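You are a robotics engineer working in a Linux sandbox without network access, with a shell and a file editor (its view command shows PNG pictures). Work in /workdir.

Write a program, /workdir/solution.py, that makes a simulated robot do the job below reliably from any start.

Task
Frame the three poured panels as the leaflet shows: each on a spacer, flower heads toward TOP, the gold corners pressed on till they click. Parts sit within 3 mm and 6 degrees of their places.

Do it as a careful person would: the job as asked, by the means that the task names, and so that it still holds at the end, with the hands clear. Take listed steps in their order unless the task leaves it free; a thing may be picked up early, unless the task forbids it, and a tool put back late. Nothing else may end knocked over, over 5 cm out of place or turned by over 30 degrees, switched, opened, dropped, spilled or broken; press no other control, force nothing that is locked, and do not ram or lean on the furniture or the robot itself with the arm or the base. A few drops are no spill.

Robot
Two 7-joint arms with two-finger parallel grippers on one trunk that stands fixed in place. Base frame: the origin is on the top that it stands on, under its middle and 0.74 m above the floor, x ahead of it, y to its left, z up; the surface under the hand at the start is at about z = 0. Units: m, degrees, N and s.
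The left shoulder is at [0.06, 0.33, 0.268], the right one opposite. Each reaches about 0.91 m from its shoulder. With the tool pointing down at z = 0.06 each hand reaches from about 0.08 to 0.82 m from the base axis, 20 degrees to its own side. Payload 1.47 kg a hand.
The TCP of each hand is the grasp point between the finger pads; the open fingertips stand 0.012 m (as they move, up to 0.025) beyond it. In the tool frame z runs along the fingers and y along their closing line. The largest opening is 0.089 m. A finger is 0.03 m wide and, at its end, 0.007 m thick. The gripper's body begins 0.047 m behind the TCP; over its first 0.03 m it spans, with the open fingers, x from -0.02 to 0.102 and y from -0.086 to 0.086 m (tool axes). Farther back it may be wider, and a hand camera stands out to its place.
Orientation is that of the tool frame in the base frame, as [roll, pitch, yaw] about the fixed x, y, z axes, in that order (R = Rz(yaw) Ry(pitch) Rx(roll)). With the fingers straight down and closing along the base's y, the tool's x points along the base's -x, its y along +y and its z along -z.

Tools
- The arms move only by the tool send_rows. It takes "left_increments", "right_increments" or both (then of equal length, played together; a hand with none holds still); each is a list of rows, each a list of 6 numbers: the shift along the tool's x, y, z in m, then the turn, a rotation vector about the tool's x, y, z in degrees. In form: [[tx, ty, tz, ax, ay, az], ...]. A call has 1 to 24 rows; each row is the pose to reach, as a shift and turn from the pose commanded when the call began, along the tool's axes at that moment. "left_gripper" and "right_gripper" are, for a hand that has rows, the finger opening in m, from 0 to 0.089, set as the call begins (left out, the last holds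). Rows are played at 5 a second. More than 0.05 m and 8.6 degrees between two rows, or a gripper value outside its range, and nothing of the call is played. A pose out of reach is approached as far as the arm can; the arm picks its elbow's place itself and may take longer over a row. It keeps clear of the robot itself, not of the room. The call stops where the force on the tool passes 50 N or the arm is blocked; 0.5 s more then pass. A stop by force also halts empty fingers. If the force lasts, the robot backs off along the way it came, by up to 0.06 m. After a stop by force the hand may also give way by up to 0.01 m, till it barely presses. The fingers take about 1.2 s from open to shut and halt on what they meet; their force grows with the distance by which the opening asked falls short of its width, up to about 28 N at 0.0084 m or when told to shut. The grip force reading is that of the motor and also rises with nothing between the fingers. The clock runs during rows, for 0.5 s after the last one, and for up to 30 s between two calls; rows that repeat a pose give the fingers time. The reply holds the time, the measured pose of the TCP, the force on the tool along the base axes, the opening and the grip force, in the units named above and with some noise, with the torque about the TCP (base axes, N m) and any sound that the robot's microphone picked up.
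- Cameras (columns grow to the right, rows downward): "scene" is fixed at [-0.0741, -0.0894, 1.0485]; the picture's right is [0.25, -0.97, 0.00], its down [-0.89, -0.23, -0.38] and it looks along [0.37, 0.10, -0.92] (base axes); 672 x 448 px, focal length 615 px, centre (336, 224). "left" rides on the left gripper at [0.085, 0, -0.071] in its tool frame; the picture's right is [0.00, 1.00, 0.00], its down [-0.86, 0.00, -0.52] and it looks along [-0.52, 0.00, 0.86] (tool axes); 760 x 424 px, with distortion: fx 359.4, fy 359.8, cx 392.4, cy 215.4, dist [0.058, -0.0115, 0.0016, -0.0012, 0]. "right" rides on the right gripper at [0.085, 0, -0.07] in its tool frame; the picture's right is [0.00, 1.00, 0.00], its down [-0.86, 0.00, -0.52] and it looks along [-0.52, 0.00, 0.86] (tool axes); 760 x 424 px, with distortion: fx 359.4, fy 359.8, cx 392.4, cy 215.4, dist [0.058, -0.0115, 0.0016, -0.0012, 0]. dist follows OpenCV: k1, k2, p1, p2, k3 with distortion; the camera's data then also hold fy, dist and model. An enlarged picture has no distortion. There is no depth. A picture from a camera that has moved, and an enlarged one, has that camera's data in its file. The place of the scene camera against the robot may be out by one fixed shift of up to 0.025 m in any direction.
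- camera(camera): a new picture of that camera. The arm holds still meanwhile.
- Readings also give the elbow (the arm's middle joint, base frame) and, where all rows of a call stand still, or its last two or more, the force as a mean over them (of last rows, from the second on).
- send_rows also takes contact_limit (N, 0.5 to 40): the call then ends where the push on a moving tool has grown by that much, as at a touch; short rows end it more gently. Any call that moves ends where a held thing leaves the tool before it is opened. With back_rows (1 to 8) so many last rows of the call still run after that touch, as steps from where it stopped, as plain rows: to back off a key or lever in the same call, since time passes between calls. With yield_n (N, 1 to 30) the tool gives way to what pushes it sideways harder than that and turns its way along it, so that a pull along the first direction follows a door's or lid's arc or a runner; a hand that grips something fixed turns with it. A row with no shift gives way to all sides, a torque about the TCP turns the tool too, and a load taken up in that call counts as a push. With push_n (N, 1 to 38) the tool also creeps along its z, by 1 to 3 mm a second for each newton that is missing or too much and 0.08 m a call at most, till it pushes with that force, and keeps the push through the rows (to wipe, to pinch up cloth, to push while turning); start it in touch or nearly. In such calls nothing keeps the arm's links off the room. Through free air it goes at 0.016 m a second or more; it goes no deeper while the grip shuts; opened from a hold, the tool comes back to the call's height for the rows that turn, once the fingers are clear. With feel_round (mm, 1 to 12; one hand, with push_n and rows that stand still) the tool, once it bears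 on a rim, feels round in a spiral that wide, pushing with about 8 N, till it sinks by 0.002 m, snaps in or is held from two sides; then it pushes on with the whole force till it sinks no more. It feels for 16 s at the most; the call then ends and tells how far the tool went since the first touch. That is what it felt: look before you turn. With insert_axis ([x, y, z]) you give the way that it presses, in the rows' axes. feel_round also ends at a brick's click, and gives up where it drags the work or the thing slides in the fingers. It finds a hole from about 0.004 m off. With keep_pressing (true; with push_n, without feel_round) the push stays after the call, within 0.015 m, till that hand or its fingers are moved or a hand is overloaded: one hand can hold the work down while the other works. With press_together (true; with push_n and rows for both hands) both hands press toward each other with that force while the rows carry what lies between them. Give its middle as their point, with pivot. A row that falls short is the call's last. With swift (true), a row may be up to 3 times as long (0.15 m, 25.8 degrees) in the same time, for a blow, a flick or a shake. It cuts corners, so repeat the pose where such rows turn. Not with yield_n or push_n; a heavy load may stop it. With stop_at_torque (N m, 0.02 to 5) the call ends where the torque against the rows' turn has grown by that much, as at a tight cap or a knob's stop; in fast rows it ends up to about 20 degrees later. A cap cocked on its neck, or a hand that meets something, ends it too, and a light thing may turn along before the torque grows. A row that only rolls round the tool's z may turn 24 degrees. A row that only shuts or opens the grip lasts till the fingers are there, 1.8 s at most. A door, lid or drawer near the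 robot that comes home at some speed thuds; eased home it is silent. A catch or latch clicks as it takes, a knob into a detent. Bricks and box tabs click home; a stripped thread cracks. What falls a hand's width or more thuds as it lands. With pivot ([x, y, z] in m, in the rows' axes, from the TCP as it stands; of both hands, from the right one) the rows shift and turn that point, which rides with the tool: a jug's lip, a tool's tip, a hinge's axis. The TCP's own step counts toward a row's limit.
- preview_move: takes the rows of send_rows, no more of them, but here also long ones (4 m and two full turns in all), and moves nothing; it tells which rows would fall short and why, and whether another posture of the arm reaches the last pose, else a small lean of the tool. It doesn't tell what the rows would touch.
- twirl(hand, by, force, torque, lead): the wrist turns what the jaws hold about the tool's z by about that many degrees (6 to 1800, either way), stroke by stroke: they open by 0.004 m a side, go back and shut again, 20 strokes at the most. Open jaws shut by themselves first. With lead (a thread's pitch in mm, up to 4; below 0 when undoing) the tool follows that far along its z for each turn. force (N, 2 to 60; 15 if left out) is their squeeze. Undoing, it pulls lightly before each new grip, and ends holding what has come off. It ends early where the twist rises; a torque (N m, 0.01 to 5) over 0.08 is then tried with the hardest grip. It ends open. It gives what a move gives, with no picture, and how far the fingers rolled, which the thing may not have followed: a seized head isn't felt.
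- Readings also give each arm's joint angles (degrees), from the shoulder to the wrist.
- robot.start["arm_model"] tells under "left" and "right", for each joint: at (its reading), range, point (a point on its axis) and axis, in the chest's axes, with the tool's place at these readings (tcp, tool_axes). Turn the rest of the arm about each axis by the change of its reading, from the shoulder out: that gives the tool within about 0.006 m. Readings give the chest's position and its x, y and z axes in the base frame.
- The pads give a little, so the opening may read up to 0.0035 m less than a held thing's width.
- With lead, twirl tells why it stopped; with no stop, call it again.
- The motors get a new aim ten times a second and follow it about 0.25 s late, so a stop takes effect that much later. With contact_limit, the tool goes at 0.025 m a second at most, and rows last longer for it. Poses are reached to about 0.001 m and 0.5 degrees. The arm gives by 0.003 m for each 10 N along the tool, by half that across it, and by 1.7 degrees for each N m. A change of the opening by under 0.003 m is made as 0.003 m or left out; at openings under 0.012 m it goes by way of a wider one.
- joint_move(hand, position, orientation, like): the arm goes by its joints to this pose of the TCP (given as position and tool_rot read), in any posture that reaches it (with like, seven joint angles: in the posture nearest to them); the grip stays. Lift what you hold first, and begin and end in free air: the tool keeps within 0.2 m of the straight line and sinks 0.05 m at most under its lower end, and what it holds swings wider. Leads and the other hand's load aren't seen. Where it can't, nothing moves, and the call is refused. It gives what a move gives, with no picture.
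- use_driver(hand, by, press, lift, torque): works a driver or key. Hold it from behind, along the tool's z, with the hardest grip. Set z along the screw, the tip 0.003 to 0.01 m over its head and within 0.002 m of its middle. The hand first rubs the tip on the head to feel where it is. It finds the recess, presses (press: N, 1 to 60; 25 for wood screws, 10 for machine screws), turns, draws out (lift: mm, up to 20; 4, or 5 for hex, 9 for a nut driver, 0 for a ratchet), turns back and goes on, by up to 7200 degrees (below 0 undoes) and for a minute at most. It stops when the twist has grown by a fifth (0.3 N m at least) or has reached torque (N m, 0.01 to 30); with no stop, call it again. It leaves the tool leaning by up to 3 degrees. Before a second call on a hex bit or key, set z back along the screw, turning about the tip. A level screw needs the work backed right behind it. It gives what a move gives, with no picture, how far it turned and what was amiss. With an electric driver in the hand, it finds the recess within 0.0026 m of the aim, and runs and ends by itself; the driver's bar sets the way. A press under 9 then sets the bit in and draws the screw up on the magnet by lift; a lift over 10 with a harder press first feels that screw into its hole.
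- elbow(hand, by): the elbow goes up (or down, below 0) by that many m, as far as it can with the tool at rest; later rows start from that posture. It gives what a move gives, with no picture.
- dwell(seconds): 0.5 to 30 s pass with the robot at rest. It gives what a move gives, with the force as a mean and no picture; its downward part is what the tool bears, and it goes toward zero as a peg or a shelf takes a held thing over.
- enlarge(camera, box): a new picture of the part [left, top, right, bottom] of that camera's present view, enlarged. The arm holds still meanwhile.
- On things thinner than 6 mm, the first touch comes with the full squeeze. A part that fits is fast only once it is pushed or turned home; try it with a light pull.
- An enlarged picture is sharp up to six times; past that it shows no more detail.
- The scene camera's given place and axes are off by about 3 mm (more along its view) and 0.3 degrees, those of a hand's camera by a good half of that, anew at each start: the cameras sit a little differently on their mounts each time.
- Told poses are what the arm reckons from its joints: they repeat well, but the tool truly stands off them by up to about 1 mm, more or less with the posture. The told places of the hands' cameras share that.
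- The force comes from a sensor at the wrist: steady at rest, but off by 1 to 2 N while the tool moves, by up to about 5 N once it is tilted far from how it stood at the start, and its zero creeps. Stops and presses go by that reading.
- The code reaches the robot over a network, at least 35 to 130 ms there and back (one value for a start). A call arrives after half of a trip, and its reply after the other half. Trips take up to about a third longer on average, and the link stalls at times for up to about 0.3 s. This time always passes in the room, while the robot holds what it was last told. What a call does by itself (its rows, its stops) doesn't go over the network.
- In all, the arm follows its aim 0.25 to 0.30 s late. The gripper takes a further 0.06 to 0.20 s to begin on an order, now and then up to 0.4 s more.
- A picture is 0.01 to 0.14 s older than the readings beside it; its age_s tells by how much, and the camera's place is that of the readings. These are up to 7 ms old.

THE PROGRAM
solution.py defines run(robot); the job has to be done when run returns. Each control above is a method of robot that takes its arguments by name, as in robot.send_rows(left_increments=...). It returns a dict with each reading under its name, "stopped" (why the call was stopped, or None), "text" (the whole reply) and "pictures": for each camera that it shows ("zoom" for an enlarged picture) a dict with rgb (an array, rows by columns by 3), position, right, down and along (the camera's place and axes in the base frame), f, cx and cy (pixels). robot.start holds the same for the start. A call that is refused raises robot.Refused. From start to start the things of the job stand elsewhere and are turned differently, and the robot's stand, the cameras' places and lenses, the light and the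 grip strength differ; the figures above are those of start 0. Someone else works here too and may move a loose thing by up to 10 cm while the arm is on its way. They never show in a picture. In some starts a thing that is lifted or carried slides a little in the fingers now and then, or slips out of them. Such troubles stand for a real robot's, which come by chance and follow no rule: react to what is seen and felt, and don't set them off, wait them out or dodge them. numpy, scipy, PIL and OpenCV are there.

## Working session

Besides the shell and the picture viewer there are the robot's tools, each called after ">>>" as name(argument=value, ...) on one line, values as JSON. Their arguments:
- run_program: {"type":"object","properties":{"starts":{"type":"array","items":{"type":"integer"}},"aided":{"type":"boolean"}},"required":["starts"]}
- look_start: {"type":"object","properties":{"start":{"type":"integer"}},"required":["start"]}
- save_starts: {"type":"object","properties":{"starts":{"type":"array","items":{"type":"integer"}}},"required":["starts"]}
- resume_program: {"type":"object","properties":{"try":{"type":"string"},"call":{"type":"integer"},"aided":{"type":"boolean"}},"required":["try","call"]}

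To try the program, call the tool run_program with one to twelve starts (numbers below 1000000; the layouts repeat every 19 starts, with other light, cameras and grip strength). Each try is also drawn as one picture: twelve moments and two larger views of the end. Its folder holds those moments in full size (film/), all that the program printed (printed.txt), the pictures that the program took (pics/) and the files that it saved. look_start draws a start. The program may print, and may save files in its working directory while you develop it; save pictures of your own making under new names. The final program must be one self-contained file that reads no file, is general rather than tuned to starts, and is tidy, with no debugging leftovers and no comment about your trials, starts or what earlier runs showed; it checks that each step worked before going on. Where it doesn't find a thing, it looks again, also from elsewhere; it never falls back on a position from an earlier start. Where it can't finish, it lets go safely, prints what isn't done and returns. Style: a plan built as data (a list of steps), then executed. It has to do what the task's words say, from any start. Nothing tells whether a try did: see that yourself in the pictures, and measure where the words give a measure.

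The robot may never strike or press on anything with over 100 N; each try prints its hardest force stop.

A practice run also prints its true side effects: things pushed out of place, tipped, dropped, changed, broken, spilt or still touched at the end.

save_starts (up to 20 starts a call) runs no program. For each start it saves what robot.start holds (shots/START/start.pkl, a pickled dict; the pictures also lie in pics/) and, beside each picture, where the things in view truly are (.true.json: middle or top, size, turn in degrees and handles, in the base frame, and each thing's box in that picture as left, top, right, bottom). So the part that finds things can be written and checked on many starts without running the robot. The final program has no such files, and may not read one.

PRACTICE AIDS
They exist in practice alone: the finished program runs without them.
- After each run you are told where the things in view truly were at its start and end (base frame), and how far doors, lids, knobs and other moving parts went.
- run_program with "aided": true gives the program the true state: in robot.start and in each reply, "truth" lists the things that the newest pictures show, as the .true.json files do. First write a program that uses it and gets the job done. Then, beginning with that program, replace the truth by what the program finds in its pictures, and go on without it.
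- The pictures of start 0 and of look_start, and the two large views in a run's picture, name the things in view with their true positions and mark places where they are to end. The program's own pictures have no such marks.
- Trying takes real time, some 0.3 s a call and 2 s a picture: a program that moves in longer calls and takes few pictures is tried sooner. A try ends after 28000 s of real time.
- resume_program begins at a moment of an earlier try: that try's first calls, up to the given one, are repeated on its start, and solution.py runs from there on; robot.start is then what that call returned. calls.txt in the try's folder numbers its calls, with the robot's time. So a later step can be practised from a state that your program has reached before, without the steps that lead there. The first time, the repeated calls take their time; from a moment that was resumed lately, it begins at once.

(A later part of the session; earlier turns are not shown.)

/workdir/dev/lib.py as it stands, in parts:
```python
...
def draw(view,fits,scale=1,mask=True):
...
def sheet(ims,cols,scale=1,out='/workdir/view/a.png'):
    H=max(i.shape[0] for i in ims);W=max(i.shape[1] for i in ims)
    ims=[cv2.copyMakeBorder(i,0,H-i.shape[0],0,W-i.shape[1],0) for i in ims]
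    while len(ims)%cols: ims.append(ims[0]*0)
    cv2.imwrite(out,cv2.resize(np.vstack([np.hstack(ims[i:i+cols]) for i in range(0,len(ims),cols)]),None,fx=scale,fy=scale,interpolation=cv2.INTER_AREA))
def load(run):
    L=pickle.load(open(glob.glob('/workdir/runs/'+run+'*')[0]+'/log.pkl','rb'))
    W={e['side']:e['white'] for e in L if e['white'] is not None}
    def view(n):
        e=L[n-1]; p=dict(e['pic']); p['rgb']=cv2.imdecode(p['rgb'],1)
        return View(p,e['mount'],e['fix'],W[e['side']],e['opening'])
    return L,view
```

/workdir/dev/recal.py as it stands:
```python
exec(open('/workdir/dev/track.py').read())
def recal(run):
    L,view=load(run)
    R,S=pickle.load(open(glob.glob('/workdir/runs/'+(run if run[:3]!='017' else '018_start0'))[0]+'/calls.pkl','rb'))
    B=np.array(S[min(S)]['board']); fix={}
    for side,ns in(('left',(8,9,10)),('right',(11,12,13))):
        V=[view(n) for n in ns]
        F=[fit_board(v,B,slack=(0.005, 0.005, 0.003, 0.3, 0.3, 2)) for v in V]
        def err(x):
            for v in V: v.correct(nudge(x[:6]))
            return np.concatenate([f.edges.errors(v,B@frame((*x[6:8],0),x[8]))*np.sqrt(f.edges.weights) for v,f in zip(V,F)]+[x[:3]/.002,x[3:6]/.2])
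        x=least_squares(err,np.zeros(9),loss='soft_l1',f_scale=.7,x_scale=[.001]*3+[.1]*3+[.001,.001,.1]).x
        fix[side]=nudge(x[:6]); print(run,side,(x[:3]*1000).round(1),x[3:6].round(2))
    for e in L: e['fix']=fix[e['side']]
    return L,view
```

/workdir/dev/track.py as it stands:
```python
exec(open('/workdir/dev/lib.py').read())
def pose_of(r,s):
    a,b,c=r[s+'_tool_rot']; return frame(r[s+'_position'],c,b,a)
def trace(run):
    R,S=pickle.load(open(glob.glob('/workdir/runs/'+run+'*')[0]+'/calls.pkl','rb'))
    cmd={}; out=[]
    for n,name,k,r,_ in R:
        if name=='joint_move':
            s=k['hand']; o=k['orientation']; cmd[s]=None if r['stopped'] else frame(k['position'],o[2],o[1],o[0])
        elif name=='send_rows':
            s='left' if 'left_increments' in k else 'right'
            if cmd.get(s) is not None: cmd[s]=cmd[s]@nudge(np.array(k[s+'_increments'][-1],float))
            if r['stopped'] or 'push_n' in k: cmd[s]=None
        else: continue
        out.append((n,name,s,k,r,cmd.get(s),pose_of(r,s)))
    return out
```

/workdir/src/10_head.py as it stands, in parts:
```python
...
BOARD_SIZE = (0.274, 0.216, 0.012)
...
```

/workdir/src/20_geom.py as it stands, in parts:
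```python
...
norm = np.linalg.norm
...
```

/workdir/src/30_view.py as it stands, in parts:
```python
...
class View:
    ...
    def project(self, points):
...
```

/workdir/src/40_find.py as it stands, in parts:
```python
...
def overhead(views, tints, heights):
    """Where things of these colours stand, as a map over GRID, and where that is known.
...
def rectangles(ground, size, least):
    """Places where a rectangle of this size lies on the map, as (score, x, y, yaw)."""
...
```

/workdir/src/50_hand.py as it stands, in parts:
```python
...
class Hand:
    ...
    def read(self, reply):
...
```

```bash
cd /workdir && rm -f view/a.png && python3 - <<'P'
exec(open('/workdir/dev/lib.py').read())
ims=[]
for run,ns in (('017_start0',range(118,125)),('018_start3',range(216,223)),('018_start3',range(1,8))):
    L,view=load(run); V=[view(n) for n in ns]
    for tints,h in ((["dark","warm","blue","teal","purple"],(0.012,)),(["white"],(0.004,))):
        g,_=overhead(V,tints,h)
        if tints==["white"]: g=1-g
        print(run,sorted(rectangles(g,BOARD_SIZE,.3))[-2:])
        ims.append(cv2.cvtColor((g[::-1,::-1]*255).astype(np.uint8),cv2.COLOR_GRAY2BGR))
sheet(ims,2,.9)
P
```

```text
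017_start0 [(np.float32(0.5681505), np.float64(0.2740000000000002), np.float64(0.6240000000000013), np.float64(79.2)), (np.float32(0.6215464), np.float64(0.2640000000000002), np.float64(-0.015999999999999237), np.float64(162.0))]
017_start0 [(np.float32(0.68568826), np.float64(0.3120000000000002), np.float64(0.3560000000000011), np.float64(0.0)), (np.float32(0.72281176), np.float64(0.3120000000000002), np.float64(0.29800000000000104), np.float64(0.0))]
018_start3 [(np.float32(0.61984086), np.float64(0.34200000000000025), np.float64(-0.0019999999999992246), np.float64(169.20000000000002)), (np.float32(0.6879859), np.float64(0.33000000000000024), np.float64(7.771561172376096e-16), np.float64(169.20000000000002))]
018_start3 [(np.float32(0.69676656), np.float64(0.2780000000000002), np.float64(-0.2939999999999995), np.float64(86.4)), (np.float32(0.6997246), np.float64(0.32200000000000023), np.float64(0.32800000000000107), np.float64(178.20000000000002))]
018_start3 [(np.float32(0.5718927), np.float64(0.3020000000000002), np.float64(-0.01999999999999924), np.float64(81.0)), (np.float32(0.9767414), np.float64(0.33400000000000024), np.float64(-0.0019999999999992246), np.float64(171.0))]
018_start3 [(np.float32(0.67880684), np.float64(0.32000000000000023), np.float64(0.266000000000001), np.float64(176.4)), (np.float32(0.7823971), np.float64(0.33400000000000024), np.float64(-0.0019999999999992246), np.float64(171.0))]
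```

View /workdir/view/a.png

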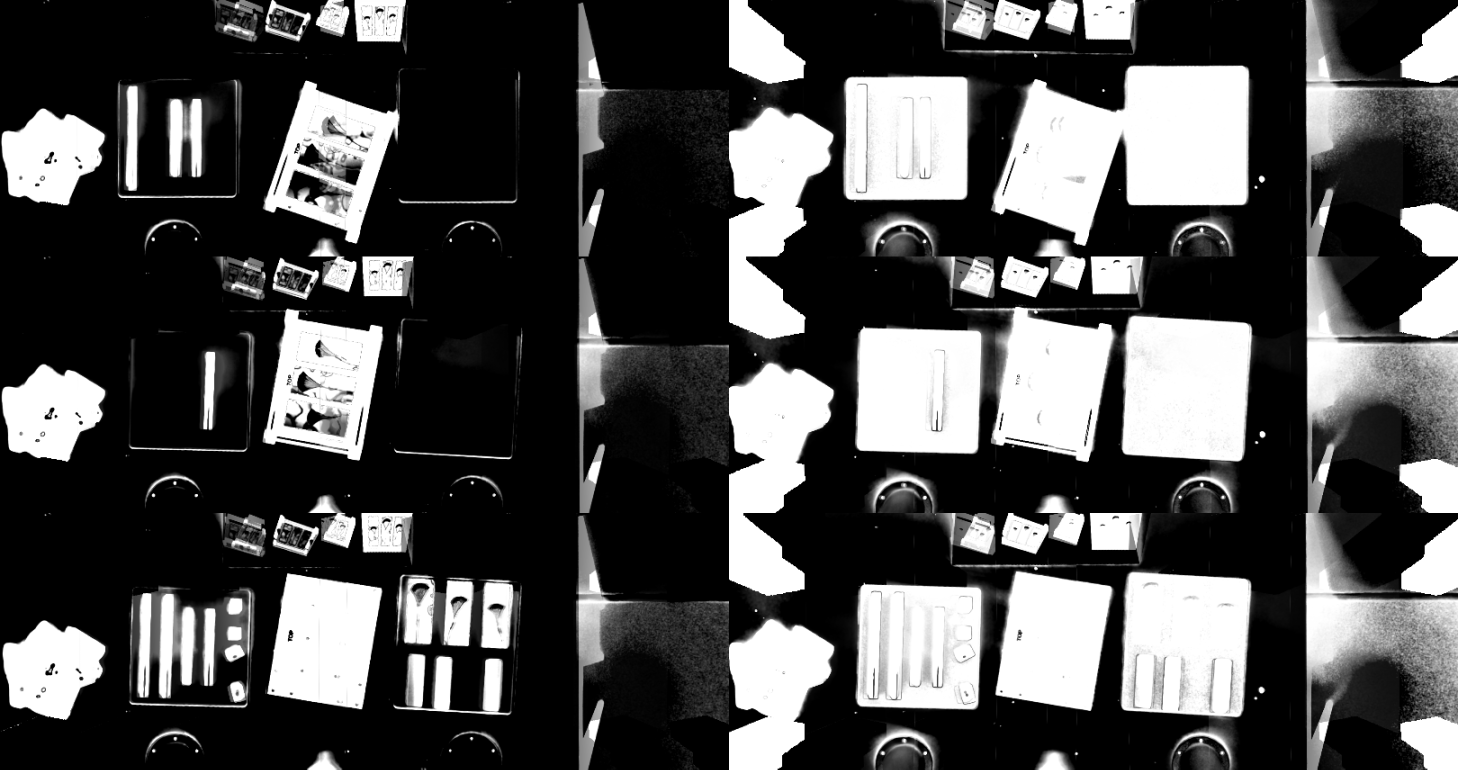

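```bash
cd /workdir && rm -f view/a.png && python3 - <<'P'
exec(open('/workdir/dev/recal.py').read())
ims=[]
L,view=recal('017_start0')
for n in (43,60,71,95,103,104,46,92,40,41):
    v=view(n); e=L[n-1]
    T=[t for t in e['truth'] if 'corner' in t['name']]; t=min(T,key=lambda t:norm(np.array(t['centre'][:2])-v.eye[:2]))
    c=v.project(np.array([t['centre']]))[0].astype(int)
    im=draw(v,[],1,False); g=cv2.cvtColor((v.tints['gold']*255).astype(np.uint8),cv2.COLOR_GRAY2BGR)
    ims.append(np.vstack([cv2.getRectSubPix(i,(150,150),(float(c[0]),float(c[1]))) for i in (im,g)]))
    print(n,(np.array(t['centre'][:2])-v.eye[:2])*1000,c,t['tilt'])
sheet(ims,10,1.05)
P
```

```text
017_start0 left [ 1.1  1.9 -2.1] [-0.05 -0.08 -0.02]
017_start0 right [-0.9  1.4 -1.8] [-0.09 -0.04  0.01]
43 [ 1.43 -3.23] [395 139] 0
60 [-1.96  2.47] [387 149] 0
71 [-0.25  1.69] [390 145] 0
95 [1.41 0.87] [389 141] 0
103 [-0.38 -3.13] [396 141] 0
104 [4.52 6.02] [395 128] 0
46 [1.83 2.52] [396 138] 90
92 [ 0.42 -0.74] [393 142] 90
40 [ 0.4  -0.75] [393 140] 90
41 [0.17 0.32] [394 145] 90
```

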